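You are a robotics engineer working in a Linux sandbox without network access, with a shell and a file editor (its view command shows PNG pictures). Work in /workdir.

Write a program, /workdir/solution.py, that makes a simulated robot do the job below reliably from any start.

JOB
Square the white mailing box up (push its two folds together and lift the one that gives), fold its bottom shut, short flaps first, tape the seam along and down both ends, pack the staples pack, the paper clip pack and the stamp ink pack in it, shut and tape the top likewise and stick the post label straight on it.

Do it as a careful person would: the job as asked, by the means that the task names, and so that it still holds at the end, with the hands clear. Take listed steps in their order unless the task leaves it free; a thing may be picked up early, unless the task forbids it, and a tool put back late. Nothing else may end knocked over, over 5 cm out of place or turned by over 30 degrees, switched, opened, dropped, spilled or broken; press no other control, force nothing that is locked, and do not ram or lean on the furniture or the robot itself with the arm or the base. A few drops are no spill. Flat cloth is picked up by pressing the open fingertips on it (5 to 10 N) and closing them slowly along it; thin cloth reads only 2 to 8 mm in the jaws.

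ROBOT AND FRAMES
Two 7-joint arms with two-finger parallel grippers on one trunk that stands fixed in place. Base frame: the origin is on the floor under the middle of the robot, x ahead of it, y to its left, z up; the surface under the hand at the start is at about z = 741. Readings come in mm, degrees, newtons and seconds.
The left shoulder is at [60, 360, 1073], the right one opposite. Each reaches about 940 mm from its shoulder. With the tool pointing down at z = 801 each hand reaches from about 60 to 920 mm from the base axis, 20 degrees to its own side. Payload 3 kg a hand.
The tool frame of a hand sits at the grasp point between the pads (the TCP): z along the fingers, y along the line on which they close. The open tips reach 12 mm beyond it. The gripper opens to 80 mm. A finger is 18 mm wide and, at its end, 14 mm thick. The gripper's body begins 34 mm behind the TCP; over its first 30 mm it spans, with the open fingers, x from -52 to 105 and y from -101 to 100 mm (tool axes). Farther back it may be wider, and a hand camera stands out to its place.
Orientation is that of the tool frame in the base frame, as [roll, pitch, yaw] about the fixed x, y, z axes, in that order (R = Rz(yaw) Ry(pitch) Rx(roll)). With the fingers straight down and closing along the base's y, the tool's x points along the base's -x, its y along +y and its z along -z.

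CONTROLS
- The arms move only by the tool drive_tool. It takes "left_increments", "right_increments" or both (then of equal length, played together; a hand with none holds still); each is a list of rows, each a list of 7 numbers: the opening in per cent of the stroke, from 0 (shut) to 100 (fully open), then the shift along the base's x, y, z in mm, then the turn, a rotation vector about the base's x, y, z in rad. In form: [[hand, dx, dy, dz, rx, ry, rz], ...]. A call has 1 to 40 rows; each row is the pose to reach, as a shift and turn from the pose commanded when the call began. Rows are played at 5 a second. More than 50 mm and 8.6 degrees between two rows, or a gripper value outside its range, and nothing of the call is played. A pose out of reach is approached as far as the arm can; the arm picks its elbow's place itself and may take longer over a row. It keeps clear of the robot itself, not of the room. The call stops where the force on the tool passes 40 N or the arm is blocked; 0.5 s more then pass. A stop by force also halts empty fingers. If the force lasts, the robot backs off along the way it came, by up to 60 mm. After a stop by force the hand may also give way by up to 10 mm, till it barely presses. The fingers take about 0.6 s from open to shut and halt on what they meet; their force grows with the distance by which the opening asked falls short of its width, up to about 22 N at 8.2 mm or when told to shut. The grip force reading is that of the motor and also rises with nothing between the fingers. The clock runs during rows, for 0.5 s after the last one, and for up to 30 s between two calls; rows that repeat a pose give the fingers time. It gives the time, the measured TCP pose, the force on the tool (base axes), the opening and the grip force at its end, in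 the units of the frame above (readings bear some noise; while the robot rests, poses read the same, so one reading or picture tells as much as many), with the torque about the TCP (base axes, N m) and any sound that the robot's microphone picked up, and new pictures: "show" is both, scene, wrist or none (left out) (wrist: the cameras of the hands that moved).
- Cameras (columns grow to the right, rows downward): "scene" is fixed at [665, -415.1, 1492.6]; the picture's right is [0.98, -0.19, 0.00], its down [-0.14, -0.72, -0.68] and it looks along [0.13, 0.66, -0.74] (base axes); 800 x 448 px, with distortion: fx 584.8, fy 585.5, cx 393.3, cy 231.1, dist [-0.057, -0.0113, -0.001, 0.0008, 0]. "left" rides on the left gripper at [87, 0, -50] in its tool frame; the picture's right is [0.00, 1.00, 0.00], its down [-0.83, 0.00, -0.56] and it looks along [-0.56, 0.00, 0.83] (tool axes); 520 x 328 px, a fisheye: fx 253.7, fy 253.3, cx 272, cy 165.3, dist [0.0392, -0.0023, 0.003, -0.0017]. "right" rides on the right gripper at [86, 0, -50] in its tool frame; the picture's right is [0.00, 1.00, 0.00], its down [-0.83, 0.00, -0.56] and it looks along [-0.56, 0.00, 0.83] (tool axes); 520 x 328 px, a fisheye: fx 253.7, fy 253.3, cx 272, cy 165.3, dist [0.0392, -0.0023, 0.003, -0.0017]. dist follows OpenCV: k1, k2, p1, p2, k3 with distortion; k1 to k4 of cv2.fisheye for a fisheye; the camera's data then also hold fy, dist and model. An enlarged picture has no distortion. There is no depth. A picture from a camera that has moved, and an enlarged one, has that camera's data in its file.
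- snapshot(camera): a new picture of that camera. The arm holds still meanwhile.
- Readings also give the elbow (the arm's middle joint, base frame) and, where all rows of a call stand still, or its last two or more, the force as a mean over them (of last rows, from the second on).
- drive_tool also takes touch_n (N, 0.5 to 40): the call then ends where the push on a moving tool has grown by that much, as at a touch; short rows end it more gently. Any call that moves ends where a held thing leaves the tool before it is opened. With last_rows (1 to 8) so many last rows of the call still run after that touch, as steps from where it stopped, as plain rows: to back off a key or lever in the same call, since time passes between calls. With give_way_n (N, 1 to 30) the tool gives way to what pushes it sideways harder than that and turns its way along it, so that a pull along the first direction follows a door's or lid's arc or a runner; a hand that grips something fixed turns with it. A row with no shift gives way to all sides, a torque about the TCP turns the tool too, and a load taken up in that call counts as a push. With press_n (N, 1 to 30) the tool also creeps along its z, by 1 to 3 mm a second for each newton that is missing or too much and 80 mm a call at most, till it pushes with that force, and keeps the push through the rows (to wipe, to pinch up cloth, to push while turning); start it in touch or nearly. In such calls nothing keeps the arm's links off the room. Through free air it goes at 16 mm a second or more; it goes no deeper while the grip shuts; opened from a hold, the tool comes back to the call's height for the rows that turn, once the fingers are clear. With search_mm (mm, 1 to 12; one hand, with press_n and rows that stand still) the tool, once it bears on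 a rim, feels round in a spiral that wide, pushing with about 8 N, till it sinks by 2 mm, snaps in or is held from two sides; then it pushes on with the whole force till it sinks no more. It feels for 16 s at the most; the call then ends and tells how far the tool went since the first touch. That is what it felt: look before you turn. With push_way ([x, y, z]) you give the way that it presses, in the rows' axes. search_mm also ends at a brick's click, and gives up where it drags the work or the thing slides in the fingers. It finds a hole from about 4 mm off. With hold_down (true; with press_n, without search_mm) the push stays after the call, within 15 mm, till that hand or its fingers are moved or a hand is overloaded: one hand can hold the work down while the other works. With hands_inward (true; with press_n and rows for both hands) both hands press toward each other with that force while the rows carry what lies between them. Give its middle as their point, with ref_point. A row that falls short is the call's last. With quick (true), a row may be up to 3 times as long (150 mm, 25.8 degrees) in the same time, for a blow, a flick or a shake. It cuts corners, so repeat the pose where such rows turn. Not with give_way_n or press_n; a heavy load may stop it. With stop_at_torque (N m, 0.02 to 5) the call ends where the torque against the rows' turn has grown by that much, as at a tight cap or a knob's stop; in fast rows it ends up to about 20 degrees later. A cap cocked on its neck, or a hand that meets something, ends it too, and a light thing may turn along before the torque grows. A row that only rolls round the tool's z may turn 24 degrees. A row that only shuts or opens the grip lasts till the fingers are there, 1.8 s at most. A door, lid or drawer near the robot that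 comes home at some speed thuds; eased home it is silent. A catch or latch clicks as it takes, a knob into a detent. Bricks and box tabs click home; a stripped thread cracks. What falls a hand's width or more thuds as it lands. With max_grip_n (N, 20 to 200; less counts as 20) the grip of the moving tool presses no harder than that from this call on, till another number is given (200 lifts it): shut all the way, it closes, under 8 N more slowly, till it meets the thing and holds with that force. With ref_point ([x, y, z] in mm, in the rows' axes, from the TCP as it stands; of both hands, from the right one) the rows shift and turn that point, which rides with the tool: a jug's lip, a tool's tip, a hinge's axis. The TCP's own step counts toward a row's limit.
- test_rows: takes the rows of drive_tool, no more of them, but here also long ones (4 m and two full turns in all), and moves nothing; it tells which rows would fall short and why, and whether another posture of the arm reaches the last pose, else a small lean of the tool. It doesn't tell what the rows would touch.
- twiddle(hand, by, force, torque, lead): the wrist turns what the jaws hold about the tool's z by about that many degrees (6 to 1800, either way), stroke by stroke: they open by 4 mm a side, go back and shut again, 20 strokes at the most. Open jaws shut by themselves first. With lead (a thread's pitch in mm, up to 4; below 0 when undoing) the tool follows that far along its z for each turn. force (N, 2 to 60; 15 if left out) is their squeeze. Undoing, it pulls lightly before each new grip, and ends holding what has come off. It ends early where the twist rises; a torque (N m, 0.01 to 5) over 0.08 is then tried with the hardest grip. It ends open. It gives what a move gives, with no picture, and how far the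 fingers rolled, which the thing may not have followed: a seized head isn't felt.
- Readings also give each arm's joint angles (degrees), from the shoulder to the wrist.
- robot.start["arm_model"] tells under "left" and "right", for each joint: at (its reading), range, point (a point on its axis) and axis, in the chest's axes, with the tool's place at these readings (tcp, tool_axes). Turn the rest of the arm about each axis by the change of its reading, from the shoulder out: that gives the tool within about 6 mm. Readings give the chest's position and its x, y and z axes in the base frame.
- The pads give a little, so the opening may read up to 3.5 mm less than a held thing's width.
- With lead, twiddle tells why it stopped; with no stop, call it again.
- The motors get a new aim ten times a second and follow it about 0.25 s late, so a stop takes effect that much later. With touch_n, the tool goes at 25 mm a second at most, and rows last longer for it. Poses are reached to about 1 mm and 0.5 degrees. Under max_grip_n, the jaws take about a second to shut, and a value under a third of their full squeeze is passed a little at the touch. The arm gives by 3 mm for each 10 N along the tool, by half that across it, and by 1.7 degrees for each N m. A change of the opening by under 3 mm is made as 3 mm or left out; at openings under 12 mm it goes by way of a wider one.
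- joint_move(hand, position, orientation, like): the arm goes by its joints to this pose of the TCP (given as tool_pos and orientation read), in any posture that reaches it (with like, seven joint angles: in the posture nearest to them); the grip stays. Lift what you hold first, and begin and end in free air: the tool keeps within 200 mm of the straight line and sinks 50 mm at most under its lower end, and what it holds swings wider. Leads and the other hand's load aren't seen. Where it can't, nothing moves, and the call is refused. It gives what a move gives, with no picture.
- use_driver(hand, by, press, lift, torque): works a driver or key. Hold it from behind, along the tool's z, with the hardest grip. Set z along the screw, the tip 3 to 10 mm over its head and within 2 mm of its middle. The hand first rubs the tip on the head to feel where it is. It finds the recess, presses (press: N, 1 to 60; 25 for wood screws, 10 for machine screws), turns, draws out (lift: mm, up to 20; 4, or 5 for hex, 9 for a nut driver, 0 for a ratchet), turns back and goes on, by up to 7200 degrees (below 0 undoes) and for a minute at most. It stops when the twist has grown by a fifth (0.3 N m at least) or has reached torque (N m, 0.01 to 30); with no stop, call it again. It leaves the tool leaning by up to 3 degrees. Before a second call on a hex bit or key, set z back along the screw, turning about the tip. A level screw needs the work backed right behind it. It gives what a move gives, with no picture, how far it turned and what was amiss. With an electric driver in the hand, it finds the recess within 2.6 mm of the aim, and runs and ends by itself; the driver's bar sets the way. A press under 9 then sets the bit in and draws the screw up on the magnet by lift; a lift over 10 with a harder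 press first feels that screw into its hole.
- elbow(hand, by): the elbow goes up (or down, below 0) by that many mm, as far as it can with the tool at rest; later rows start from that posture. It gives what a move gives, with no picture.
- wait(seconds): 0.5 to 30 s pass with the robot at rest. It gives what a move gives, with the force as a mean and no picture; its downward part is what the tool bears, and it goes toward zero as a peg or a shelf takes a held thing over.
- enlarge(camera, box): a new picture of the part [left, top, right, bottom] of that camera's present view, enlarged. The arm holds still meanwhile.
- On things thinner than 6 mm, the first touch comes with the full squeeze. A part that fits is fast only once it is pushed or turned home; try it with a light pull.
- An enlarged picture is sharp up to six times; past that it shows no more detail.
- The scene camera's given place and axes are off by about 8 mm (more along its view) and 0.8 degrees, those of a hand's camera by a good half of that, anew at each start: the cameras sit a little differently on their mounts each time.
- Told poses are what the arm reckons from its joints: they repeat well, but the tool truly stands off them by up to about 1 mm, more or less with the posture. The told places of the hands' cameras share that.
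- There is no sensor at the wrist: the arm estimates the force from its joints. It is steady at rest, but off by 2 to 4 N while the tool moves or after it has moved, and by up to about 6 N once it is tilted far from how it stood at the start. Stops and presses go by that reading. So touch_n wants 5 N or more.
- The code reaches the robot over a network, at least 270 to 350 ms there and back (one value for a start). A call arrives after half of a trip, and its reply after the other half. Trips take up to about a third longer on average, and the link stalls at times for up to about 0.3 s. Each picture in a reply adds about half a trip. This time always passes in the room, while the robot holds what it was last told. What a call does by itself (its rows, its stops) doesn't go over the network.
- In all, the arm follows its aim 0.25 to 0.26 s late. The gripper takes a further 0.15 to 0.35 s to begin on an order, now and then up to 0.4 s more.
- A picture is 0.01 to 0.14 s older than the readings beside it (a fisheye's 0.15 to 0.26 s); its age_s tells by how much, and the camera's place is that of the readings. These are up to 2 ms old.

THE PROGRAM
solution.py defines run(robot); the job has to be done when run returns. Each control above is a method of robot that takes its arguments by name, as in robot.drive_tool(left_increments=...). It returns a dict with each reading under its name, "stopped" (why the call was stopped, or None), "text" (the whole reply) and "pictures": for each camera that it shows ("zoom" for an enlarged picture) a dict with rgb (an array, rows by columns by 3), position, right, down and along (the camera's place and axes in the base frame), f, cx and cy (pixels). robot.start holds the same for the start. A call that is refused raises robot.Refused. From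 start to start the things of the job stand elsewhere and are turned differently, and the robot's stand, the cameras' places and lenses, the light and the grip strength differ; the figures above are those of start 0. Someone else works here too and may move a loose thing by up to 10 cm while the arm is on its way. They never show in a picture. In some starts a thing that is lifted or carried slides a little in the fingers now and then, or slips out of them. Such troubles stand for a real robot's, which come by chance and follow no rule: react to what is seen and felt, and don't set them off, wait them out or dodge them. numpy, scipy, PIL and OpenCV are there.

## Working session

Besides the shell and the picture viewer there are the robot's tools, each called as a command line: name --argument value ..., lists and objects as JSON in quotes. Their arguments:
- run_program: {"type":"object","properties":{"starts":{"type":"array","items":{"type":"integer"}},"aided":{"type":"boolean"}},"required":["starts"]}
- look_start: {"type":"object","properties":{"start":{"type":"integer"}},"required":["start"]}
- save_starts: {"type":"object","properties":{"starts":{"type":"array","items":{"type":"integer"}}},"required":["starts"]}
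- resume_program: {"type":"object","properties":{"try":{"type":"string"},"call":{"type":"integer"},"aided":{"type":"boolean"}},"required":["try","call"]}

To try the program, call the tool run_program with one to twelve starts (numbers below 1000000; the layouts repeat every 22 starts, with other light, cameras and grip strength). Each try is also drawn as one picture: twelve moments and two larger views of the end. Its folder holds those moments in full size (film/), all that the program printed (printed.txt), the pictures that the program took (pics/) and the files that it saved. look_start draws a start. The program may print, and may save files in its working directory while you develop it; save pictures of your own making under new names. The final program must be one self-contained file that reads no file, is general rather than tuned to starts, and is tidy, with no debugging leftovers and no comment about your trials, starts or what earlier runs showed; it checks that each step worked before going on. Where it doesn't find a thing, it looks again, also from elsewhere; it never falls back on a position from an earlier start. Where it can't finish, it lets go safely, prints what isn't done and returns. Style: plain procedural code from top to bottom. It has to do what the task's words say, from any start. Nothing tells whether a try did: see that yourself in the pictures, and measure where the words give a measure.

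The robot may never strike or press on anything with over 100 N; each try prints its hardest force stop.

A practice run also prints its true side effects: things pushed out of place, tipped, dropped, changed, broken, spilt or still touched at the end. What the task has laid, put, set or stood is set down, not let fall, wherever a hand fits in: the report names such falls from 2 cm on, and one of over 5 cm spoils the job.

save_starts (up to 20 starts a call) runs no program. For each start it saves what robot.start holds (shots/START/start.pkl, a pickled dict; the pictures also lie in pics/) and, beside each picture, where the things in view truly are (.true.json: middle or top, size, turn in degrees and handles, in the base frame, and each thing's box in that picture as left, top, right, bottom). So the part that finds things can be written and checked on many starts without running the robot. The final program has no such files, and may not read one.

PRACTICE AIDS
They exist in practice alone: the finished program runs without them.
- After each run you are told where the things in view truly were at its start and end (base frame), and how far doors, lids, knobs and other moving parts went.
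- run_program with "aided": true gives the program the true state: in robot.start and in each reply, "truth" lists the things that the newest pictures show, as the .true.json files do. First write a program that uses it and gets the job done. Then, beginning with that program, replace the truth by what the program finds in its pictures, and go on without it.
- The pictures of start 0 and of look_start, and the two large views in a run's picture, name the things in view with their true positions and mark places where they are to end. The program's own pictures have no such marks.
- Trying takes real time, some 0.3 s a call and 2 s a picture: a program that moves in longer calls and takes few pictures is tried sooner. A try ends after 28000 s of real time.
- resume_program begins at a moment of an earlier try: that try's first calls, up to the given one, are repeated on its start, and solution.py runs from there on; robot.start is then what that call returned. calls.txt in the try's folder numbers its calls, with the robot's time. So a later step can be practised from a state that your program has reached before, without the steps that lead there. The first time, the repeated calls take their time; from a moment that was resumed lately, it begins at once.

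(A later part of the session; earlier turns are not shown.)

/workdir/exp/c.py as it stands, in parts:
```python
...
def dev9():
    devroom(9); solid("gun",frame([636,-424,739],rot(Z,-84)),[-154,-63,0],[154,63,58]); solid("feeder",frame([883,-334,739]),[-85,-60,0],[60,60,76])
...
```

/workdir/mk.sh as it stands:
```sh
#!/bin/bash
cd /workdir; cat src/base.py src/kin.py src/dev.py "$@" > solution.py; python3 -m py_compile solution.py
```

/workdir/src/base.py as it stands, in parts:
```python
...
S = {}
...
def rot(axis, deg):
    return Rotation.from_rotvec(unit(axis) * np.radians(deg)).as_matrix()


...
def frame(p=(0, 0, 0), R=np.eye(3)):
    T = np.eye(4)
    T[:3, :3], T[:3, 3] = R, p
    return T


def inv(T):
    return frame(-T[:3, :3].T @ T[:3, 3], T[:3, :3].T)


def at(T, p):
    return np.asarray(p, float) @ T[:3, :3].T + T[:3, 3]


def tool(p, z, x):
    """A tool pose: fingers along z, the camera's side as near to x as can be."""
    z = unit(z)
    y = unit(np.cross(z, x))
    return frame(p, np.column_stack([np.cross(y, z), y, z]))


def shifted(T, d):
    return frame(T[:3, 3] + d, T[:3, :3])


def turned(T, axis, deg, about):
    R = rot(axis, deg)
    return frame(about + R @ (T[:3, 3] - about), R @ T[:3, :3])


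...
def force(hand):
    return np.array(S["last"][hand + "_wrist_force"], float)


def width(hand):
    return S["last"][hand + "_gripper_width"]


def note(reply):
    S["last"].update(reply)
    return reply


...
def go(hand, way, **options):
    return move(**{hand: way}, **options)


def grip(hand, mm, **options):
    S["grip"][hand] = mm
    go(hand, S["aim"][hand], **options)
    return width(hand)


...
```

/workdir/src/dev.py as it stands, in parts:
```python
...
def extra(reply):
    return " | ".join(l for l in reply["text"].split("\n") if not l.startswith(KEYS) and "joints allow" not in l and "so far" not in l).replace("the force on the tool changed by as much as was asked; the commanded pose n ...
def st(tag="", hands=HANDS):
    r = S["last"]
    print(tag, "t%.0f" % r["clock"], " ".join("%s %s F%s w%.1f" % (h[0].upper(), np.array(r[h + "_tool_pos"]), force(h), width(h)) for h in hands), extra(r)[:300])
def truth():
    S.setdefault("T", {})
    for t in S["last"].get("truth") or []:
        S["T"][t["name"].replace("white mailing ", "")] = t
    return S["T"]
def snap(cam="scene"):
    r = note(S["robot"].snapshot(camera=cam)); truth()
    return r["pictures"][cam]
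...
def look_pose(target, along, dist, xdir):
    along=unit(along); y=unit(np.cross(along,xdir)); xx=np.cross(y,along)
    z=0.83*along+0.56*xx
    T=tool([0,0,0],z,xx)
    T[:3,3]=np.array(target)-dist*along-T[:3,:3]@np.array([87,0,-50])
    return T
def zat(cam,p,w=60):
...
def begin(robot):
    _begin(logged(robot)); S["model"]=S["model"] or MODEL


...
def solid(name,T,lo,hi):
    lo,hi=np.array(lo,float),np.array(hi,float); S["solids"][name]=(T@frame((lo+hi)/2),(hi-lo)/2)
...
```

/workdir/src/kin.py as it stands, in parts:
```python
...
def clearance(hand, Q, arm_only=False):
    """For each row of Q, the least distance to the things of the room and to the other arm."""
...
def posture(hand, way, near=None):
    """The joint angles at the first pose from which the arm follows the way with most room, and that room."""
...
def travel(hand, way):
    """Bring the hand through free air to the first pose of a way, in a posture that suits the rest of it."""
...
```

View /workdir/v/a.png

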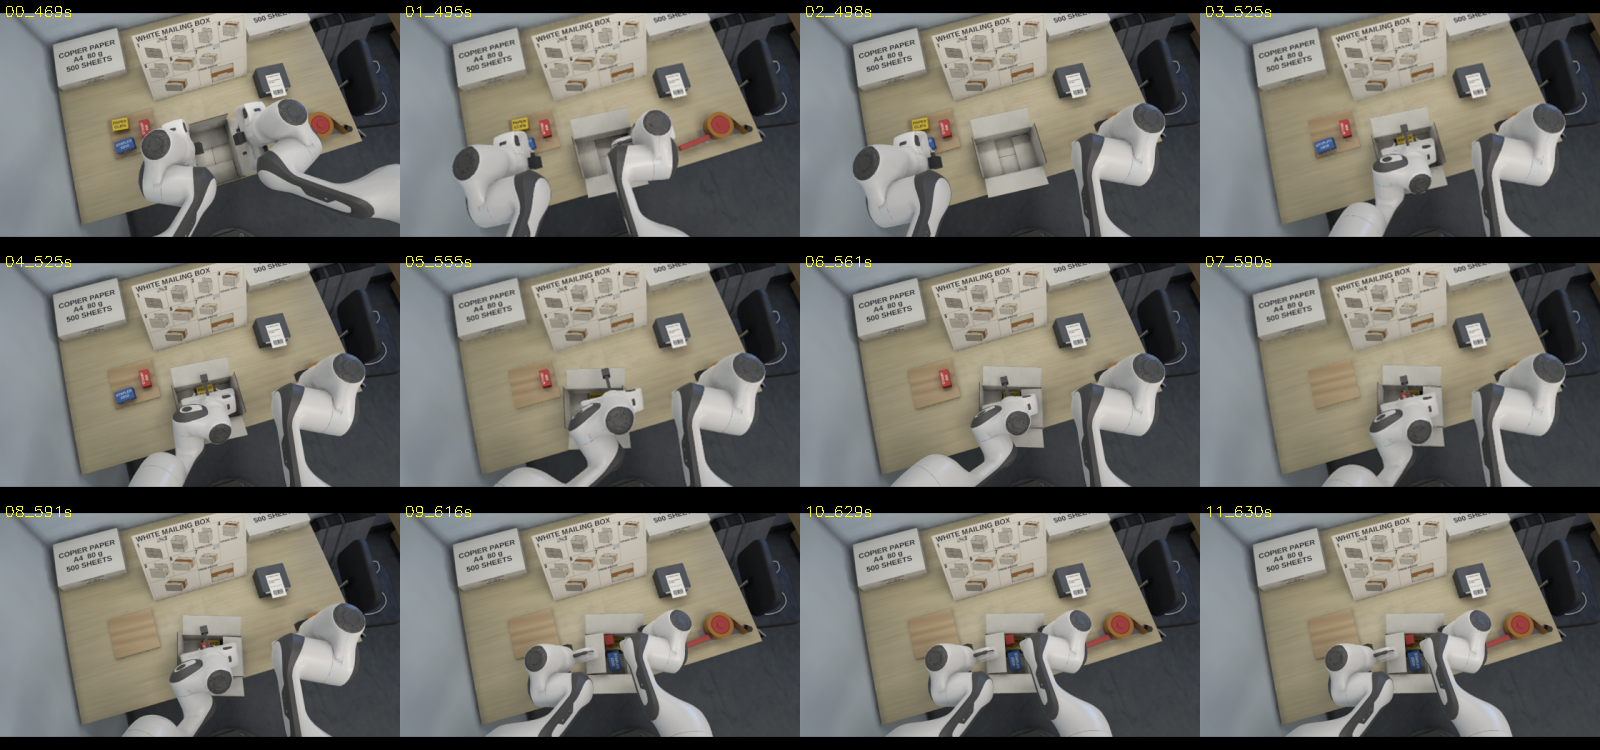

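```bash
cd /workdir
sed -n 174,186p runs/041*/calls.txt | tr '\n' ';'
cat > exp/e20.py <<'E'
def run(robot):
    begin(robot); dev9(); S["grip"]={"left":60,"right":45}
    zt=739.3; B=frame([659,-14,917.])
    solid("box",B,[-113,-79,-178],[113,79,0]); del S["solids"]["packs"]
    G=tool([0,0,36-8],rot(Y,-22)@-Z,X); o=frame([826,226,zt+8],rot(Z,-1))@G
    go("left",S["aim"]["left"]); travel("left",[shifted(o,[-50,0,80]),o]); go("left",o,step=20)
    for w in (40,36,33,40,32):
        grip("left",w); print(w,width("left"),S["last"]["left_finger_force"])
    go("left",shifted(o,20*Z)); st(); note(robot.wait(seconds=20)); st(); go("left",o); grip("left",50); go("left",shifted(o,[-50,0,180]))
    snap(); print(truth()["post label"],truth()["label feeder"],truth()["stamp ink pack"])
    for d in ([0.2,1,-0.5],[1,0.1,-0.7]):
        travel("right",look_pose([820,-333,814],d,170,Z)); snap("right"); zat("right",[820,-333,814],70)
E
./mk.sh exp/c.py exp/e20.py
```

```text
174 367.2 s joint_move;175 370.2 s joint_move;176 371.3 s drive_tool;177 373.0 s drive_tool;178 374.7 s drive_tool;179 376.2 s drive_tool;180 377.8 s drive_tool;181 379.3 s drive_tool;182 382.1 s joint_move;183 384.4 s joint_move;184 385.5 s drive_tool;185 387.5 s joint_move;186 389.5 s joint_move;
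```

resume_program --try "041_start9" --call 180 --aided true

```text
start 9: the program crashed; ended at 422 s after 16 calls; force stops 0; side effects: none; picture: runs/046_start9/film.png
truly, at the start (base frame, mm): white mailing box middle [712.0, 3.0, 740.0], turned -101.0 degrees; staples pack middle [779.0, 320.0, 764.0], turned -85.0 degrees; white mailing box inside top [669.0, 11.0, 817.0], turned -101.0 degrees; paper clip pack middle [869.0, 321.0, 762.0], turned -95.0 degrees; stamp ink pack middle [826.0, 226.0, 765.0], turned -1.0 degrees; post label middle [850.0, -333.0, 814.0], turned -92.0 degrees; white mailing box back bottom flap middle [597.0, -127.0, 750.0], turned to 0.0 degrees (shut 90.0, open 0.0); white mailing box back wall middle [684.0, -144.0, 750.0], turned to 178.0 degrees (shut 90.0, open 0.0); red tape gun middle [636.0, -424.0, 768.0], turned -84.0 degrees; white mailing box back top flap middle [771.0, -161.0, 750.0], turned to 0.0 degrees (shut 90.0, open 0.0); white mailing box left bottom flap middle [636.0, 54.0, 747.0], turned to 0.0 degrees (shut 90.0, open 0.0); white mailing box front bottom flap middle [625.0, 20.0, 740.0], turned to 0.0 degrees (shut 90.0, open 0.0); label feeder middle [883.0, -334.0, 776.0], turned -92.0 degrees; white mailing box left wall middle [719.0, 37.0, 747.0], turned to 2.0 degrees (shut 90.0, open 0.0); order board middle [825.0, 281.0, 743.0], turned -89.0 degrees
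truly, at the end (base frame, mm): white mailing box middle [662.0, 63.0, 865.0], turned -180.0 degrees; white mailing box inside top [663.0, -14.0, 910.0], turned -180.0 degrees; paper clip pack middle [869.0, 321.0, 762.0], turned -95.0 degrees; post label middle [850.0, -333.0, 814.0], turned -92.0 degrees; red tape gun middle [636.0, -425.0, 768.0], turned -84.0 degrees; order board middle [825.0, 281.0, 743.0], turned -89.0 degrees; white mailing box front bottom flap middle [662.0, 24.0, 915.0], turned to 90.5 degrees (shut 90.0, open 0.0); white mailing box left bottom flap middle [733.0, -12.0, 906.0], turned to 98.7 degrees (shut 90.0, open 0.0); white mailing box left wall middle [771.0, -14.0, 865.0], turned to 87.4 degrees (shut 90.0, open 0.0); white mailing box front top flap middle [662.0, 62.0, 776.0], turned to 0.2 degrees (shut 90.0, open 0.0); white mailing box back wall middle [656.0, -91.0, 865.0], turned to 92.6 degrees (shut 90.0, open 0.0); label feeder middle [883.0, -334.0, 776.0], turned -92.0 degrees; white mailing box back bottom flap middle [656.0, -53.0, 916.0], turned to 90.5 degrees (shut 90.0, open 0.0); white mailing box right bottom flap middle [585.0, -16.0, 906.0], turned to 98.3 degrees (shut 90.0, open 0.0); white mailing box right wall middle [547.0, -15.0, 865.0], turned to 87.4 degrees (shut 90.0, open 0.0); white mailing box right top flap middle [547.0, -14.0, 780.0], turned to -0.0 degrees (shut 90.0, open 0.0)
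truly, parts that move: white mailing box back bottom flap turns from 90 (shut) to 0 (open) degrees: 0 at the start, 0 to 90.5 on the way, 90.5 at the end; white mailing box back wall turns from 90 (shut) to 0 (open) degrees: 178 at the start, 92.6 to 178 on the way, 92.6 at the end; white mailing box back top flap turns from 90 (shut) to 0 (open) degrees: 0 at the start, 0 to 0 on the way, 0 at the end; white mailing box left bottom flap turns from 90 (shut) to 0 (open) degrees: 0 at the start, 0 to 98.7 on the way, 98.7 at the end; white mailing box front bottom flap turns from 90 (shut) to 0 (open) degrees: 0 at the start, 0 to 90.5 on the way, 90.5 at the end; white mailing box left wall turns from 90 (shut) to 0 (open) degrees: 2 at the start, 2 to 87.4 on the way, 87.4 at the end; white mailing box right bottom flap turns from 90 (shut) to 0 (open) degrees: 98.3 at the start, 98.3 to 98.3 on the way, 98.3 at the end; white mailing box right wall turns from 90 (shut) to 0 (open) degrees: 87.4 at the start, 87.4 to 87.4 on the way, 87.4 at the end
travel left [   3.9   40.1    6.5  100.8  -21.7   18.6 -153.6] room 40
route [[  -0.9   24.1   25.8  106.    18.3   44.   -79.9]
 [   1.7   31.8   10.2  101.5  -18.8   24.8 -157.1]] free 46 ends 49
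40 40.0 0.1
36 36.2 0.3
33 35.5 14.1
40 39.5 0.1
32 35.4 16.2
 t396 L [825.6 226.5 794.8] F[ 0.6 -0.1 -0.4] w35.4 R [ 614.6 -385.7  888.2] F[-1.  -0.6  1.2] w45.0 
 t417 L [826.  226.  795.4] F[ 0.2 -0.1 -0.9] w35.4 R [ 614.7 -385.6  888.2] F[-0.9 -0.6  1.3] w45.0 
Traceback (most recent call last):
  File "solution.py", line 405, in run
    snap(); print(truth()["post label"],truth()["label feeder"],truth()["stamp ink pack"])
                                                                ~~~~~~~^^^^^^^^^^^^^^^^^^
KeyError: 'stamp ink pack'
```

```bash
cd /workdir && python3 tile.py -c 2 -w 640 right zoom; tail -1 runs/046*/calls.txt
```

```text
196 422.0 s snapshotTraceback (most recent call last):
  File "/workdir/tile.py", line 17, in <module>
    m0=cv2.imread(fs[0]); H=int(W*m0.shape[0]/m0.shape[1]); ims=[]
                  ~~^^^
IndexError: list index out of range
```

View /workdir/v/a.png

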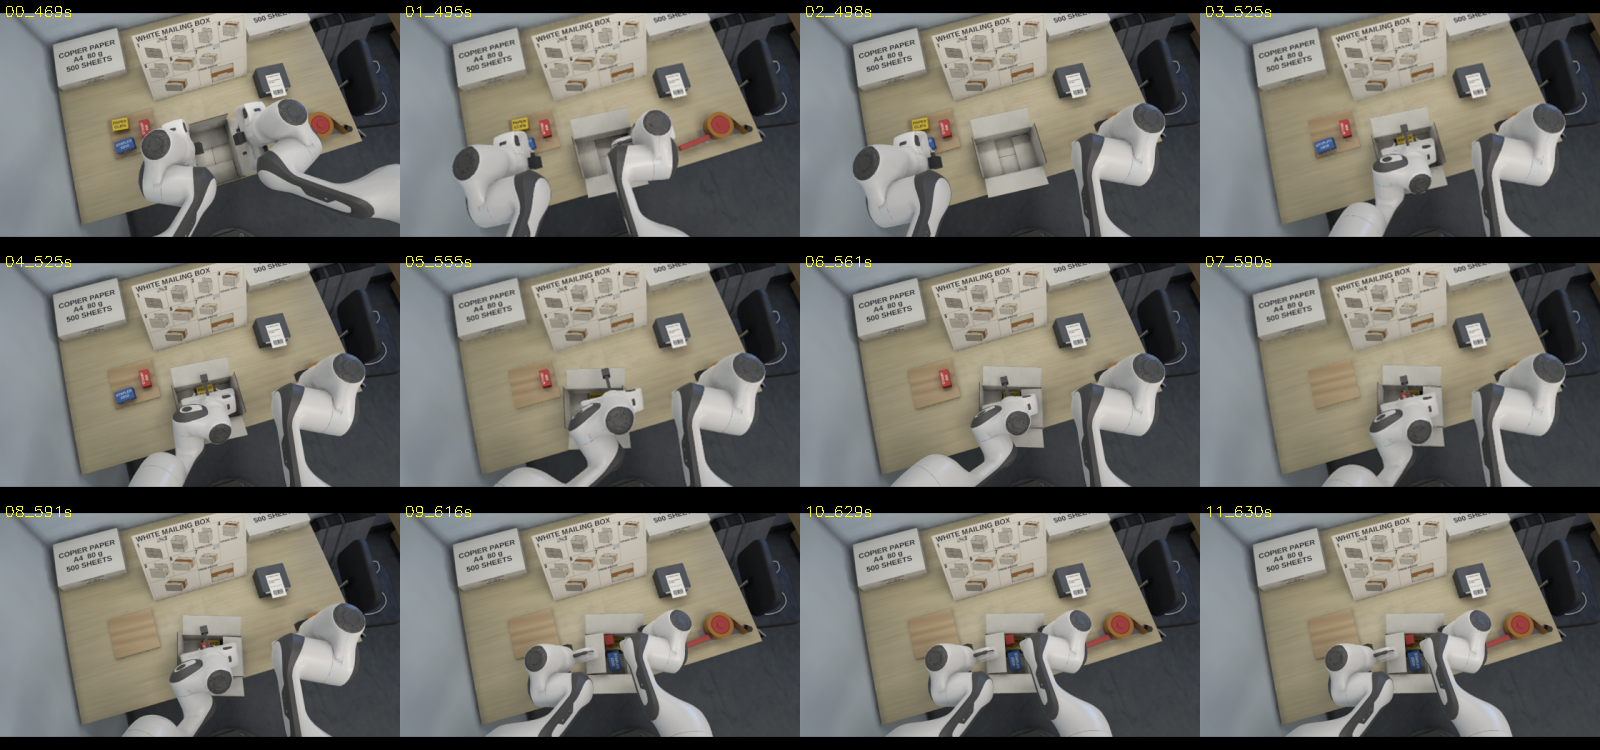

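```bash
cd /workdir
cat > exp/e20.py <<'E'
def run(robot):
    begin(robot); dev9(); S["grip"]={"left":50,"right":45}
    zt=739.3; B=frame([659,-14,917.])
    solid("box",B,[-113,-79,-178],[113,79,0])
    snap(); print(truth()["post label"],truth()["label feeder"])
    for d in ([0.5,1,-0.6],[1,0.1,-0.7]):
        travel("right",look_pose([820,-333,814],d,190,Z)); snap("right"); zat("right",[820,-333,814],70)
E
./mk.sh exp/c.py exp/e20.py
```

```text
(no output)
```

resume_program --try "046_start9" --call 196 --aided true

```text
start 9: the program crashed; ended at 423 s after 1 calls; force stops 0; side effects: none; picture: runs/047_start9/film.png
truly, at the start (base frame, mm): white mailing box middle [712.0, 3.0, 740.0], turned -101.0 degrees; staples pack middle [779.0, 320.0, 764.0], turned -85.0 degrees; white mailing box inside top [669.0, 11.0, 817.0], turned -101.0 degrees; paper clip pack middle [869.0, 321.0, 762.0], turned -95.0 degrees; stamp ink pack middle [826.0, 226.0, 765.0], turned -1.0 degrees; post label middle [850.0, -333.0, 814.0], turned -92.0 degrees; white mailing box back bottom flap middle [597.0, -127.0, 750.0], turned to 0.0 degrees (shut 90.0, open 0.0); white mailing box back wall middle [684.0, -144.0, 750.0], turned to 178.0 degrees (shut 90.0, open 0.0); red tape gun middle [636.0, -424.0, 768.0], turned -84.0 degrees; white mailing box back top flap middle [771.0, -161.0, 750.0], turned to 0.0 degrees (shut 90.0, open 0.0); white mailing box left bottom flap middle [636.0, 54.0, 747.0], turned to 0.0 degrees (shut 90.0, open 0.0); white mailing box front bottom flap middle [625.0, 20.0, 740.0], turned to 0.0 degrees (shut 90.0, open 0.0); label feeder middle [883.0, -334.0, 776.0], turned -92.0 degrees; white mailing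 box left wall middle [719.0, 37.0, 747.0], turned to 2.0 degrees (shut 90.0, open 0.0); order board middle [825.0, 281.0, 743.0], turned -89.0 degrees
truly, at the end (base frame, mm): white mailing box middle [662.0, 63.0, 865.0], turned -180.0 degrees; white mailing box inside top [663.0, -14.0, 910.0], turned -180.0 degrees; paper clip pack middle [869.0, 321.0, 762.0], turned -95.0 degrees; post label middle [850.0, -333.0, 814.0], turned -92.0 degrees; red tape gun middle [636.0, -425.0, 768.0], turned -84.0 degrees; order board middle [825.0, 281.0, 743.0], turned -89.0 degrees; white mailing box front bottom flap middle [662.0, 24.0, 915.0], turned to 90.5 degrees (shut 90.0, open 0.0); white mailing box left bottom flap middle [733.0, -12.0, 906.0], turned to 98.7 degrees (shut 90.0, open 0.0); white mailing box left wall middle [771.0, -14.0, 865.0], turned to 87.4 degrees (shut 90.0, open 0.0); white mailing box front top flap middle [662.0, 62.0, 776.0], turned to 0.2 degrees (shut 90.0, open 0.0); white mailing box back wall middle [656.0, -91.0, 865.0], turned to 92.6 degrees (shut 90.0, open 0.0); label feeder middle [883.0, -334.0, 776.0], turned -92.0 degrees; white mailing box back bottom flap middle [656.0, -53.0, 916.0], turned to 90.5 degrees (shut 90.0, open 0.0); white mailing box right bottom flap middle [585.0, -16.0, 906.0], turned to 98.3 degrees (shut 90.0, open 0.0); white mailing box right wall middle [547.0, -15.0, 865.0], turned to 87.4 degrees (shut 90.0, open 0.0); white mailing box right top flap middle [547.0, -14.0, 780.0], turned to -0.0 degrees (shut 90.0, open 0.0)
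truly, parts that move: white mailing box back bottom flap turns from 90 (shut) to 0 (open) degrees: 0 at the start, 0 to 90.5 on the way, 90.5 at the end; white mailing box back wall turns from 90 (shut) to 0 (open) degrees: 178 at the start, 92.6 to 178 on the way, 92.6 at the end; white mailing box back top flap turns from 90 (shut) to 0 (open) degrees: 0 at the start, 0 to 0 on the way, 0 at the end; white mailing box left bottom flap turns from 90 (shut) to 0 (open) degrees: 0 at the start, 0 to 98.7 on the way, 98.7 at the end; white mailing box front bottom flap turns from 90 (shut) to 0 (open) degrees: 0 at the start, 0 to 90.5 on the way, 90.5 at the end; white mailing box left wall turns from 90 (shut) to 0 (open) degrees: 2 at the start, 2 to 87.4 on the way, 87.4 at the end; white mailing box right bottom flap turns from 90 (shut) to 0 (open) degrees: 98.3 at the start, 98.3 to 98.3 on the way, 98.3 at the end; white mailing box right wall turns from 90 (shut) to 0 (open) degrees: 87.4 at the start, 87.4 to 87.4 on the way, 87.4 at the end
{'name': 'post label', 'centre': [850.0, -333.0, 814.0], 'size': [60.0, 100.0, 0.0], 'yaw': -92.0, 'tilt': 0, 'foot_top_z': [813.0, 815.0]} {'name': 'label feeder', 'centre': [883.0, -334.0, 776.0], 'size': [120.0, 118.0, 75.0], 'yaw': -92.0, 'tilt': 0, 'foot_top_z': [739.0, 814.0]}
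travel right [-33.5  66.5  15.2  78.2  84.6  83.9  36.5] room -6
Traceback (most recent call last):
  File "solution.py", line 402, in run
    travel("right",look_pose([820,-333,814],d,190,Z)); snap("right"); zat("right",[820,-333,814],70)
    ~~~~~~^^^^^^^^^^^^^^^^^^^^^^^^^^^^^^^^^^^^^^^^^^^
  File "solution.py", line 287, in travel
    raise Trouble("the %s arm cannot reach its work" % hand)
<run_path>.Trouble: the right arm cannot reach its work
```

```bash
cd /workdir && python3 tile.py -c 2 -w 640 right zoom; tail -1 runs/047*/calls.txt
```

```text
197 422.6 s snapshotTraceback (most recent call last):
  File "/workdir/tile.py", line 17, in <module>
    m0=cv2.imread(fs[0]); H=int(W*m0.shape[0]/m0.shape[1]); ims=[]
                  ~~^^^
IndexError: list index out of range
```

```bash
cd /workdir && cat > exp/e20.py <<'E'
def run(robot):
    begin(robot); dev9(); S["grip"]={"left":50,"right":30}
    zt=739.3; B=frame([659,-14,917.])
    solid("box",B,[-113,-79,-178],[113,79,0]); go("right",S["aim"]["right"])
    Lb=frame([800,-331.3,814.3],rot(Z,-2)); solid("feeder",Lb,[24,-60,-75],[142,60,0])
    def P(x,z,e=35):
        T=tool([0,0,0],rot(Y,e)@X,Y); return Lb@shifted(T,[x,0,z]-at(T,[0,0,12]))
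    travel("right",[P(-30,60),P(-20,0),P(14,0)]); go("right",P(-20,0),step=15); snap("right"); go("right",P(14,0),step=8); st("in",["right"]); snap("right")
    grip("right",10); st("10",["right"]); snap("right"); grip("right",0); st("shut",["right"]); snap("right")
    for k in ((12,5),(10,15),(5,30),(0,60),(-20,120)):
        go("right",P(*k),step=4); st(k,["right"]); snap("right"); print(truth().get("post label"))
E
./mk.sh exp/c.py exp/e20.py
```

```text
(no output)
```

resume_program --try "046_start9" --call 196 --aided true

```text
start 9: the program ran to its end; ended at 453 s after 22 calls; force stops 0; side effects: ct label is still touched; picture: runs/048_start9/film.png
truly, at the start (base frame, mm): white mailing box middle [712.0, 3.0, 740.0], turned -101.0 degrees; staples pack middle [779.0, 320.0, 764.0], turned -85.0 degrees; white mailing box inside top [669.0, 11.0, 817.0], turned -101.0 degrees; paper clip pack middle [869.0, 321.0, 762.0], turned -95.0 degrees; stamp ink pack middle [826.0, 226.0, 765.0], turned -1.0 degrees; post label middle [850.0, -333.0, 814.0], turned -92.0 degrees; white mailing box back bottom flap middle [597.0, -127.0, 750.0], turned to 0.0 degrees (shut 90.0, open 0.0); white mailing box back wall middle [684.0, -144.0, 750.0], turned to 178.0 degrees (shut 90.0, open 0.0); red tape gun middle [636.0, -424.0, 768.0], turned -84.0 degrees; white mailing box back top flap middle [771.0, -161.0, 750.0], turned to 0.0 degrees (shut 90.0, open 0.0); white mailing box left bottom flap middle [636.0, 54.0, 747.0], turned to 0.0 degrees (shut 90.0, open 0.0); white mailing box front bottom flap middle [625.0, 20.0, 740.0], turned to 0.0 degrees (shut 90.0, open 0.0); label feeder middle [883.0, -334.0, 776.0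], turned -92.0 degrees; white mailing box left wall middle [719.0, 37.0, 747.0], turned to 2.0 degrees (shut 90.0, open 0.0); order board middle [825.0, 281.0, 743.0], turned -89.0 degrees
truly, at the end (base frame, mm): white mailing box middle [662.0, 63.0, 865.0], turned -180.0 degrees; staples pack middle [779.0, 320.0, 764.0], turned -85.0 degrees; white mailing box inside top [663.0, -14.0, 910.0], turned -180.0 degrees; paper clip pack middle [869.0, 321.0, 762.0], turned -95.0 degrees; stamp ink pack middle [826.0, 226.0, 765.0], turned -1.0 degrees; post label middle [806.0, -331.0, 910.0], turned -92.0 degrees; label feeder middle [882.0, -334.0, 776.0], turned -92.0 degrees; order board middle [825.0, 281.0, 743.0], turned -89.0 degrees; white mailing box front bottom flap middle [662.0, 24.0, 915.0], turned to 90.5 degrees (shut 90.0, open 0.0); red tape gun middle [636.0, -425.0, 768.0], turned -84.0 degrees; white mailing box left bottom flap middle [733.0, -12.0, 906.0], turned to 98.7 degrees (shut 90.0, open 0.0); white mailing box left wall middle [771.0, -14.0, 865.0], turned to 87.4 degrees (shut 90.0, open 0.0); white mailing box front top flap middle [662.0, 62.0, 776.0], turned to 0.2 degrees (shut 90.0, open 0.0); white mailing box back wall middle [656.0, -91.0, 865.0], turned to 92.6 degrees (shut 90.0, open 0.0); white mailing box left top flap middle [771.0, -14.0, 780.0], turned to 0.0 degrees (shut 90.0, open 0.0); white mailing box back bottom flap middle [656.0, -53.0, 916.0], turned to 90.5 degrees (shut 90.0, open 0.0)
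truly, parts that move: white mailing box back bottom flap turns from 90 (shut) to 0 (open) degrees: 0 at the start, 0 to 90.5 on the way, 90.5 at the end; white mailing box back wall turns from 90 (shut) to 0 (open) degrees: 178 at the start, 92.6 to 178 on the way, 92.6 at the end; white mailing box back top flap turns from 90 (shut) to 0 (open) degrees: 0 at the start, 0 to 0 on the way, 0 at the end; white mailing box left bottom flap turns from 90 (shut) to 0 (open) degrees: 0 at the start, 0 to 98.7 on the way, 98.7 at the end; white mailing box front bottom flap turns from 90 (shut) to 0 (open) degrees: 0 at the start, 0 to 90.5 on the way, 90.5 at the end; white mailing box left wall turns from 90 (shut) to 0 (open) degrees: 2 at the start, 2 to 87.4 on the way, 87.4 at the end; white mailing box front top flap turns from 90 (shut) to 0 (open) degrees: 0.2 at the start, 0.2 to 0.2 on the way, 0.2 at the end; white mailing box left top flap turns from 90 (shut) to 0 (open) degrees: 0 at the start, 0 to 0 on the way, 0 at the end
travel right [-118.4  -61.8  119.4  106.2  144.1   23.1   -3.5] room 12
in t434 R [ 804.1 -331.5  821.4] F[-2.6 -0.8  0.3] w30.1 
10 t436 R [ 804.1 -331.7  821.5] F[-2.7 -0.9  0.2] w9.9 
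shut t438 R [ 805.9 -331.6  830.4] F[ 1.6 -0.3 16. ] w0.3 
(12, 5) t440 R [ 804.2 -331.5  831. ] F[ 3.6 -1.   8.8] w0.3 
{'name': 'post label', 'centre': [843.0, -333.0, 833.0], 'size': [60.0, 100.0, 0.0], 'yaw': -92.0, 'tilt': 37, 'foot_top_z': [814.0, 853.0]}
(10, 15) t442 R [ 800.4 -331.7  836.2] F[-1.7 -0.2 -1. ] w0.3 
{'name': 'post label', 'centre': [845.0, -333.0, 826.0], 'size': [60.0, 100.0, 0.0], 'yaw': -92.0, 'tilt': 8, 'foot_top_z': [814.0, 838.0]}
(5, 30) t444 R [ 795.  -330.5  851.7] F[-1.8  0.5 -2. ] w0.3 
{'name': 'post label', 'centre': [839.0, -332.0, 833.0], 'size': [60.0, 100.0, 0.0], 'yaw': -92.0, 'tilt': 22, 'foot_top_z': [814.0, 853.0]}
(0, 60) t447 R [ 789.8 -331.1  881.8] F[-1.9  0.4 -0.6] w0.3 
{'name': 'post label', 'centre': [826.0, -332.0, 850.0], 'size': [60.0, 100.0, 0.0], 'yaw': -92.0, 'tilt': 44, 'foot_top_z': [817.0, 883.0]}
(-20, 120) t452 R [ 770.2 -329.9  941.3] F[-1.4  0.  -1.8] w0.3 
{'name': 'post label', 'centre': [806.0, -331.0, 910.0], 'size': [60.0, 100.0, 0.0], 'yaw': -92.0, 'tilt': 43, 'foot_top_z': [876.0, 943.0]}
```

```bash
cd /workdir && python3 tile.py -c 3 -w 500 right; tail -22 runs/048*/calls.txt | tr '\n' ';'
```

```text
/workdir/runs/048_start9 9
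197 423.7 s drive_tool;198 426.0 s joint_move;199 428.2 s joint_move;200 429.2 s drive_tool;201 431.1 s drive_tool;202 431.6 s snapshot;203 433.7 s drive_tool;204 434.1 s snapshot;205 435.7 s drive_tool;206 436.1 s snapshot;207 437.8 s drive_tool;208 438.2 s snapshot;209 439.7 s drive_tool;210 440.0 s snapshot;211 441.7 s drive_tool;212 442.1 s snapshot;213 444.0 s drive_tool;214 444.4 s snapshot;215 447.1 s drive_tool;216 447.5 s snapshot;217 451.8 s drive_tool;218 452.2 s snapshot;
```

View /workdir/v/a.png

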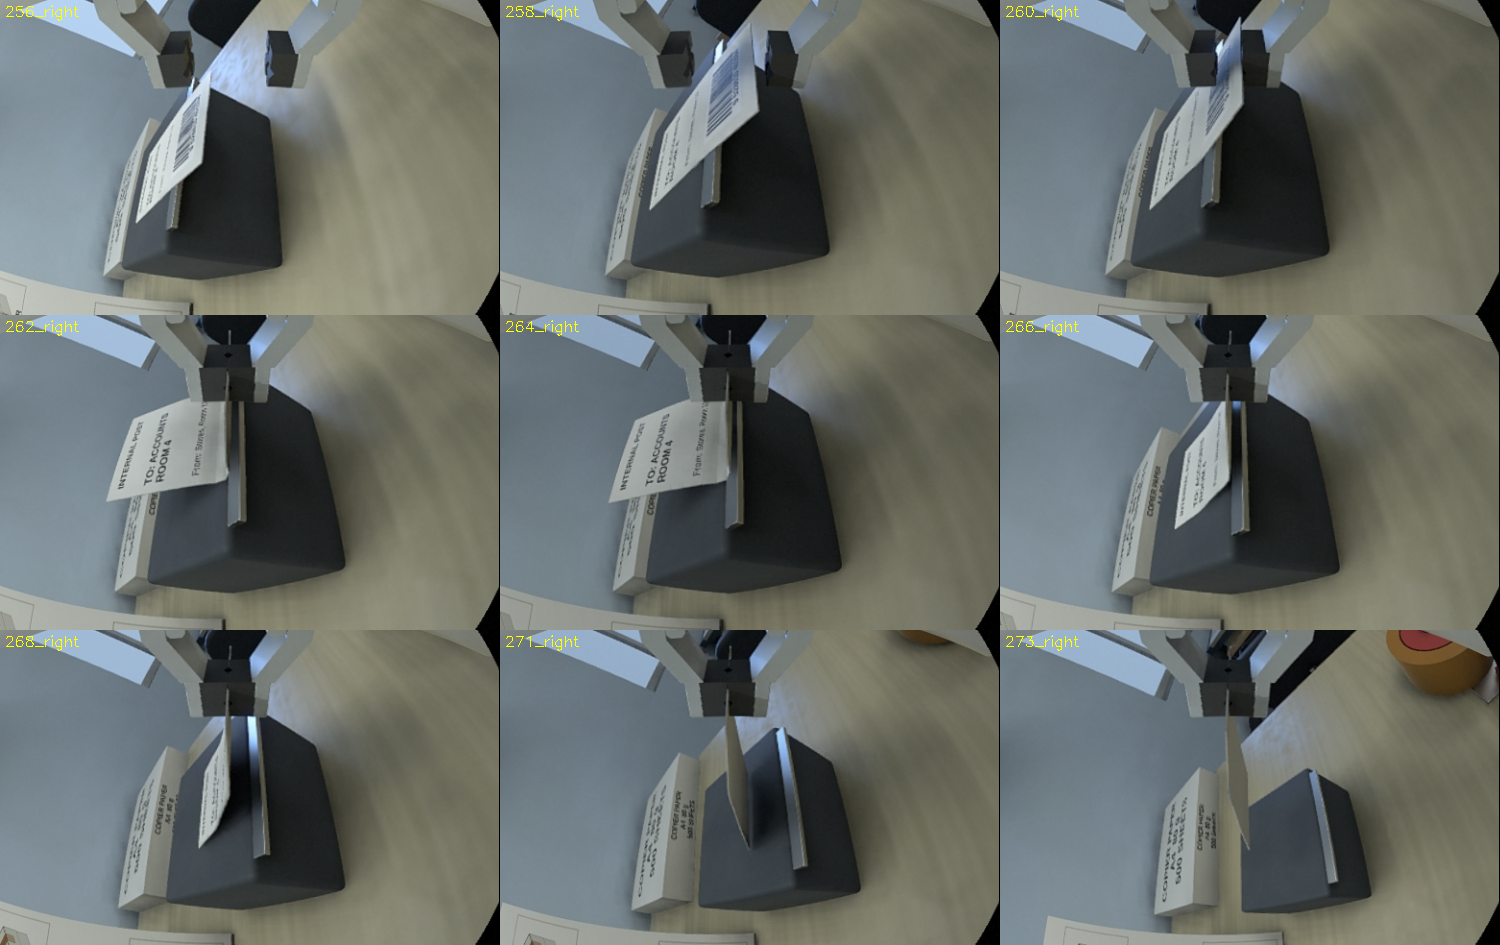

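```bash
cd /workdir
cat > exp/e21.py <<'E'
def run(robot):
    begin(robot); dev9(); S["grip"]={"left":50,"right":0}
    zt=739.3; B=frame([659,-14,917.])
    solid("box",B,[-113,-79,-178],[113,79,0])
    Lb=B@frame([0,-42,0])
    def P(x,z,e=50):
        T=tool([0,0,0],rot(Y,e)@X,Y); return Lb@shifted(T,[x,0,z]-at(T,[0,0,12+19]))
    def say(k): 
        s=extra(S["last"]); snap("right"); l=truth()["post label"]; print(k,force("right"),width("right"),at(inv(Lb),l["centre"]),l["yaw"],l["tilt"],l["foot_top_z"],s)
    A=lambda a: P(50-66*np.cos(np.radians(a)),66*np.sin(np.radians(a)))
    way=[shifted(A(60),40*Z)]+[A(a) for a in range(60,-1,-10)]
    travel("right",way); say("above")
    for w in (way[1:3],way[3:6],way[6:],[P(-16,-3)]): go("right",w,step=5); say("down")
    grip("right",10); say("open")
    T=S["aim"]["right"]
    for d in (10,20,35,60): go("right",T@frame([0,0,-d]),step=4); say(d)
    zat("scene",Lb[:3,3],60)
E
./mk.sh exp/c.py exp/e21.py
```

```text
(no output)
```

resume_program --try "048_start9" --call 218 --aided true

```text
start 9: the program ran to its end; ended at 483 s after 24 calls; force stops 0; side effects: ct label is still touched; picture: runs/049_start9/film.png
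truly, at the start (base frame, mm): white mailing box middle [712.0, 3.0, 740.0], turned -101.0 degrees; staples pack middle [779.0, 320.0, 764.0], turned -85.0 degrees; white mailing box inside top [669.0, 11.0, 817.0], turned -101.0 degrees; paper clip pack middle [869.0, 321.0, 762.0], turned -95.0 degrees; stamp ink pack middle [826.0, 226.0, 765.0], turned -1.0 degrees; post label middle [850.0, -333.0, 814.0], turned -92.0 degrees; white mailing box back bottom flap middle [597.0, -127.0, 750.0], turned to 0.0 degrees (shut 90.0, open 0.0); white mailing box back wall middle [684.0, -144.0, 750.0], turned to 178.0 degrees (shut 90.0, open 0.0); red tape gun middle [636.0, -424.0, 768.0], turned -84.0 degrees; white mailing box back top flap middle [771.0, -161.0, 750.0], turned to 0.0 degrees (shut 90.0, open 0.0); white mailing box left bottom flap middle [636.0, 54.0, 747.0], turned to 0.0 degrees (shut 90.0, open 0.0); white mailing box front bottom flap middle [625.0, 20.0, 740.0], turned to 0.0 degrees (shut 90.0, open 0.0); label feeder middle [883.0, -334.0, 776.0], turned -92.0 degrees; white mailing box left wall middle [719.0, 37.0, 747.0], turned to 2.0 degrees (shut 90.0, open 0.0); order board middle [825.0, 281.0, 743.0], turned -89.0 degrees
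truly, at the end (base frame, mm): white mailing box middle [627.0, 53.0, 865.0], turned 159.0 degrees; staples pack middle [779.0, 320.0, 764.0], turned -85.0 degrees; white mailing box inside top [599.0, -17.0, 911.0], turned 159.0 degrees; paper clip pack middle [869.0, 321.0, 762.0], turned -95.0 degrees; stamp ink pack middle [826.0, 226.0, 765.0], turned -1.0 degrees; post label middle [608.0, -64.0, 952.0], turned -111.0 degrees; white mailing box back bottom flap middle [579.0, -51.0, 918.0], turned to 90.4 degrees (shut 90.0, open 0.0); white mailing box front bottom flap middle [613.0, 19.0, 916.0], turned to 90.5 degrees (shut 90.0, open 0.0); white mailing box left bottom flap middle [666.0, -42.0, 908.0], turned to 98.6 degrees (shut 90.0, open 0.0); white mailing box right bottom flap middle [527.0, 9.0, 908.0], turned to 98.1 degrees (shut 90.0, open 0.0); white mailing box back wall middle [565.0, -87.0, 868.0], turned to 92.6 degrees (shut 90.0, open 0.0); white mailing box left wall middle [700.0, -58.0, 867.0], turned to 87.4 degrees (shut 90.0, open 0.0); white mailing box right wall middle [492.0, 24.0, 867.0], turned to 87.4 degrees (shut 90.0, open 0.0); order board middle [825.0, 281.0, 743.0], turned -89.0 degrees; white mailing box left top flap middle [700.0, -59.0, 782.0], turned to 0.0 degrees (shut 90.0, open 0.0); white mailing box front top flap middle [626.0, 52.0, 776.0], turned to 0.2 degrees (shut 90.0, open 0.0)
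truly, parts that move: white mailing box back bottom flap turns from 90 (shut) to 0 (open) degrees: 0 at the start, 0 to 90.5 on the way, 90.4 at the end; white mailing box back wall turns from 90 (shut) to 0 (open) degrees: 178 at the start, 92.6 to 178 on the way, 92.6 at the end; white mailing box back top flap turns from 90 (shut) to 0 (open) degrees: 0 at the start, 0 to 0 on the way, 0 at the end; white mailing box left bottom flap turns from 90 (shut) to 0 (open) degrees: 0 at the start, 0 to 98.7 on the way, 98.6 at the end; white mailing box front bottom flap turns from 90 (shut) to 0 (open) degrees: 0 at the start, 0 to 90.5 on the way, 90.5 at the end; white mailing box left wall turns from 90 (shut) to 0 (open) degrees: 2 at the start, 2 to 87.4 on the way, 87.4 at the end; white mailing box front top flap turns from 90 (shut) to 0 (open) degrees: 0.2 at the start, 0.2 to 0.2 on the way, 0.2 at the end; white mailing box left top flap turns from 90 (shut) to 0 (open) degrees: 0 at the start, 0 to 0 on the way, 0 at the end
travel right [-78.7 -47.  103.2 117.6  56.4  22.4  86. ] room 33
above [-1.1  0.5 -1.1] 0.3 [24.  0. 82.] -90.0 57 [958.0, 1040.0] 
down [-0.1 -0.8  0. ] 0.3 [19.  0. 38.] -90.0 49 [917.0, 993.0] 
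down [-1.8  0.8  0.2] 0.3 [ 9.  0. 24.] -90.0 27 [917.0, 965.0] 
down [-1.1  0.   3.7] 0.3 [ 7.  1. 13.] -90.0 0 [917.0, 943.0] 
down [-0.7  0.2  9.7] 0.3 [ 6.  1. 13.] -90.0 0 [917.0, 943.0] 
open [ 0.  -0.1 -0.2] 10.2 [ 4.  1. 12.] -90.0 0 [917.0, 940.0] 
10 [-1.1 -1.   0.4] 10.2 [-4. -1. 15.] -91.0 0 [917.0, 946.0] 
20 [-0.2  0.1 -0.7] 10.2 [-10.  -3.  21.] -94.0 2 [920.0, 955.0] 
35 [-1.  -0.1  0.2] 10.2 [-20.  -4.  31.] -96.0 8 [927.0, 969.0] 
60 [-1.5  0.  -0.3] 10.2 [-51.  -8.  35.] -111.0 90 [919.0, 986.0]
```

```bash
cd /workdir && python3 tile.py -c 4 -w 400 right zoom; tail -26 runs/049*/calls.txt | tr '\n' ';'
```

```text
/workdir/runs/049_start9 12
217 451.8 s drive_tool;218 452.2 s snapshot;219 454.6 s joint_move;220 456.6 s joint_move;221 457.8 s drive_tool;222 458.3 s snapshot;223 461.5 s drive_tool;224 461.9 s snapshot;225 464.7 s drive_tool;226 465.1 s snapshot;227 467.4 s drive_tool;228 467.7 s snapshot;229 469.0 s drive_tool;230 469.4 s snapshot;231 471.5 s drive_tool;232 472.0 s snapshot;233 473.6 s drive_tool;234 474.0 s snapshot;235 475.6 s drive_tool;236 476.0 s snapshot;237 477.8 s drive_tool;238 478.2 s snapshot;239 480.6 s drive_tool;240 481.1 s snapshot;241 481.6 s snapshot;242 482.2 s enlarge;
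```

View /workdir/v/a.png

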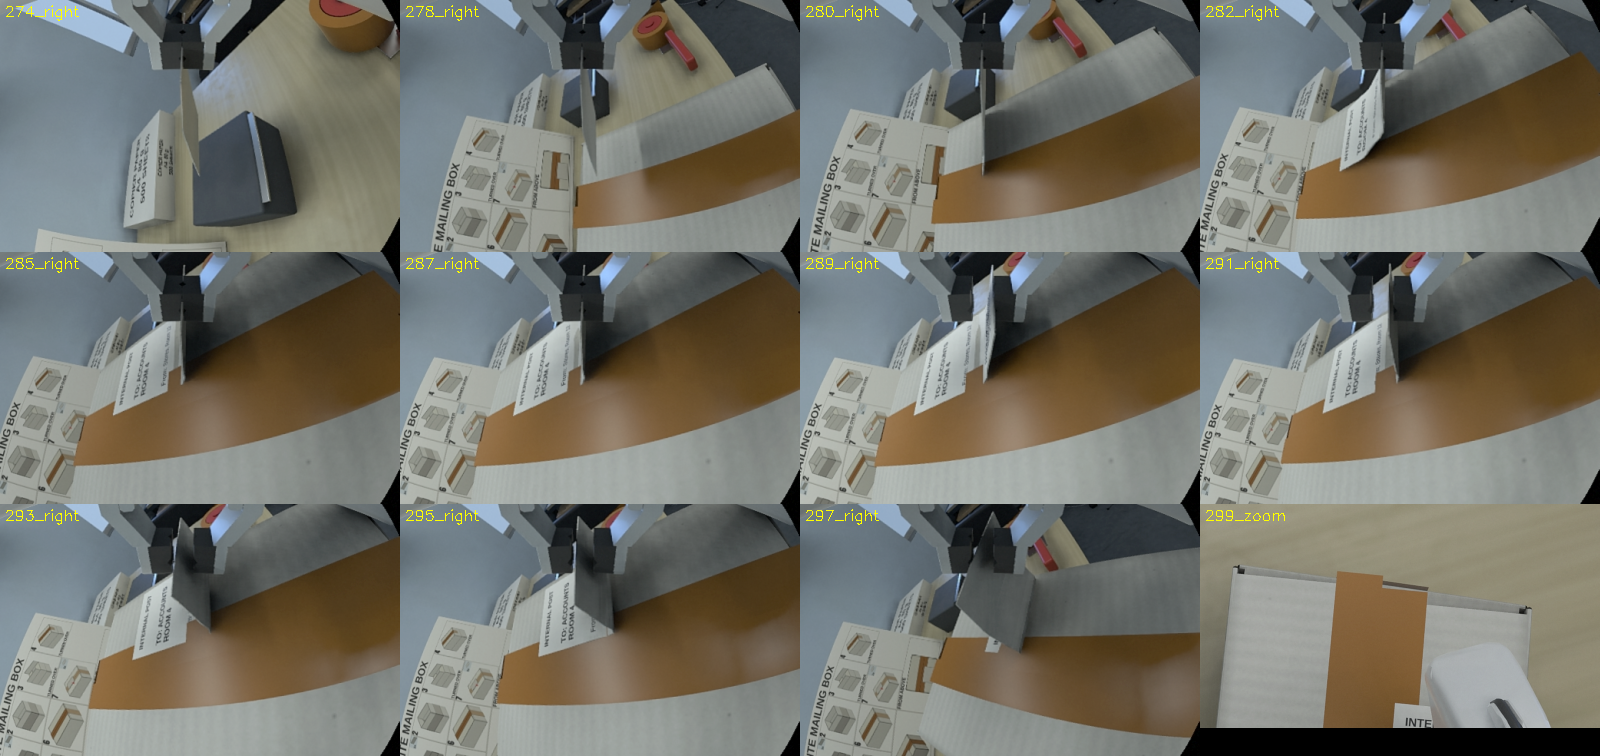

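```bash
cd /workdir
cat > exp/e21.py <<'E'
def run(robot):
    begin(robot); dev9(); S["grip"]={"left":50,"right":30}
    zt=739.3; B=frame([659,-14,917.])
    solid("box",B,[-113,-79,-178],[113,79,0]); go("right",S["aim"]["right"])
    Lb=frame([800,-331.3,814.3],rot(Z,-2)); solid("feeder",Lb,[24,-60,-75],[142,60,0])
    def P(x,z,e=35,k=0):
        T=tool([0,0,0],rot(Y,e)@X,-Y); return Lb@shifted(T,[x,0,z]-at(T,[0,0,12+k]))
    def say(k): 
        s=extra(S["last"]); snap("right"); l=truth()["post label"]; print(k,force("left"),force("right"),width("right"),at(inv(Lb),l["centre"]),l["yaw"],l["tilt"],l["foot_top_z"],s)
    travel("right",[P(-30,60),P(-20,0),P(14,0)]); go("right",P(-20,0),step=15); go("right",P(13,0),step=8)
    grip("right",14); go("right",P(16,12),step=4); grip("right",0); say("shut")
    go("right",[P(10,30),P(0,60),P(-20,120)],step=8); say("up")
    Lb=B@frame([0,42,0])
    A=lambda a: P(50-66*np.cos(np.radians(a)),66*np.sin(np.radians(a)),50,20.5)
    way=[shifted(A(60),40*Z)]+[A(a) for a in range(60,-1,-10)]
    travel("right",way); go("right",way[1:],step=5); say("down")
    def L(h,t=35,yaw=0):
        T=tool([0,0,0],rot(X,-t)@-Z,Y); T=turned(T,Z,yaw,0*Z); k=[9,32*np.sign(-T[0,1]),12]
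        return Lb@shifted(T,[33,18,h]-at(T,k))
    sol=S["solids"]; S["solids"]={}
    for t in (25,35,42):
        for yaw in (0,-20,-40):
            q,r=posture("left",[L(0,t,yaw)]); print(t,yaw,"%.0f"%r,clearance("left",q))
    S["solids"]=sol
    travel("left",[shifted(L(40,35,-20),60*Y),L(0,35,-20)]); go("left",[L(15,35,-20),L(-7,35,-20)],step=6); say("press"); snap("left")
    grip("right",10); say("open")
    T=S["aim"]["right"]
    for d in (4,8,12,20,35): go("right",T@frame([0,0,-d]),step=2); say(d)
    snap("left")
E
./mk.sh exp/c.py exp/e21.py
```

```text
(no output)
```

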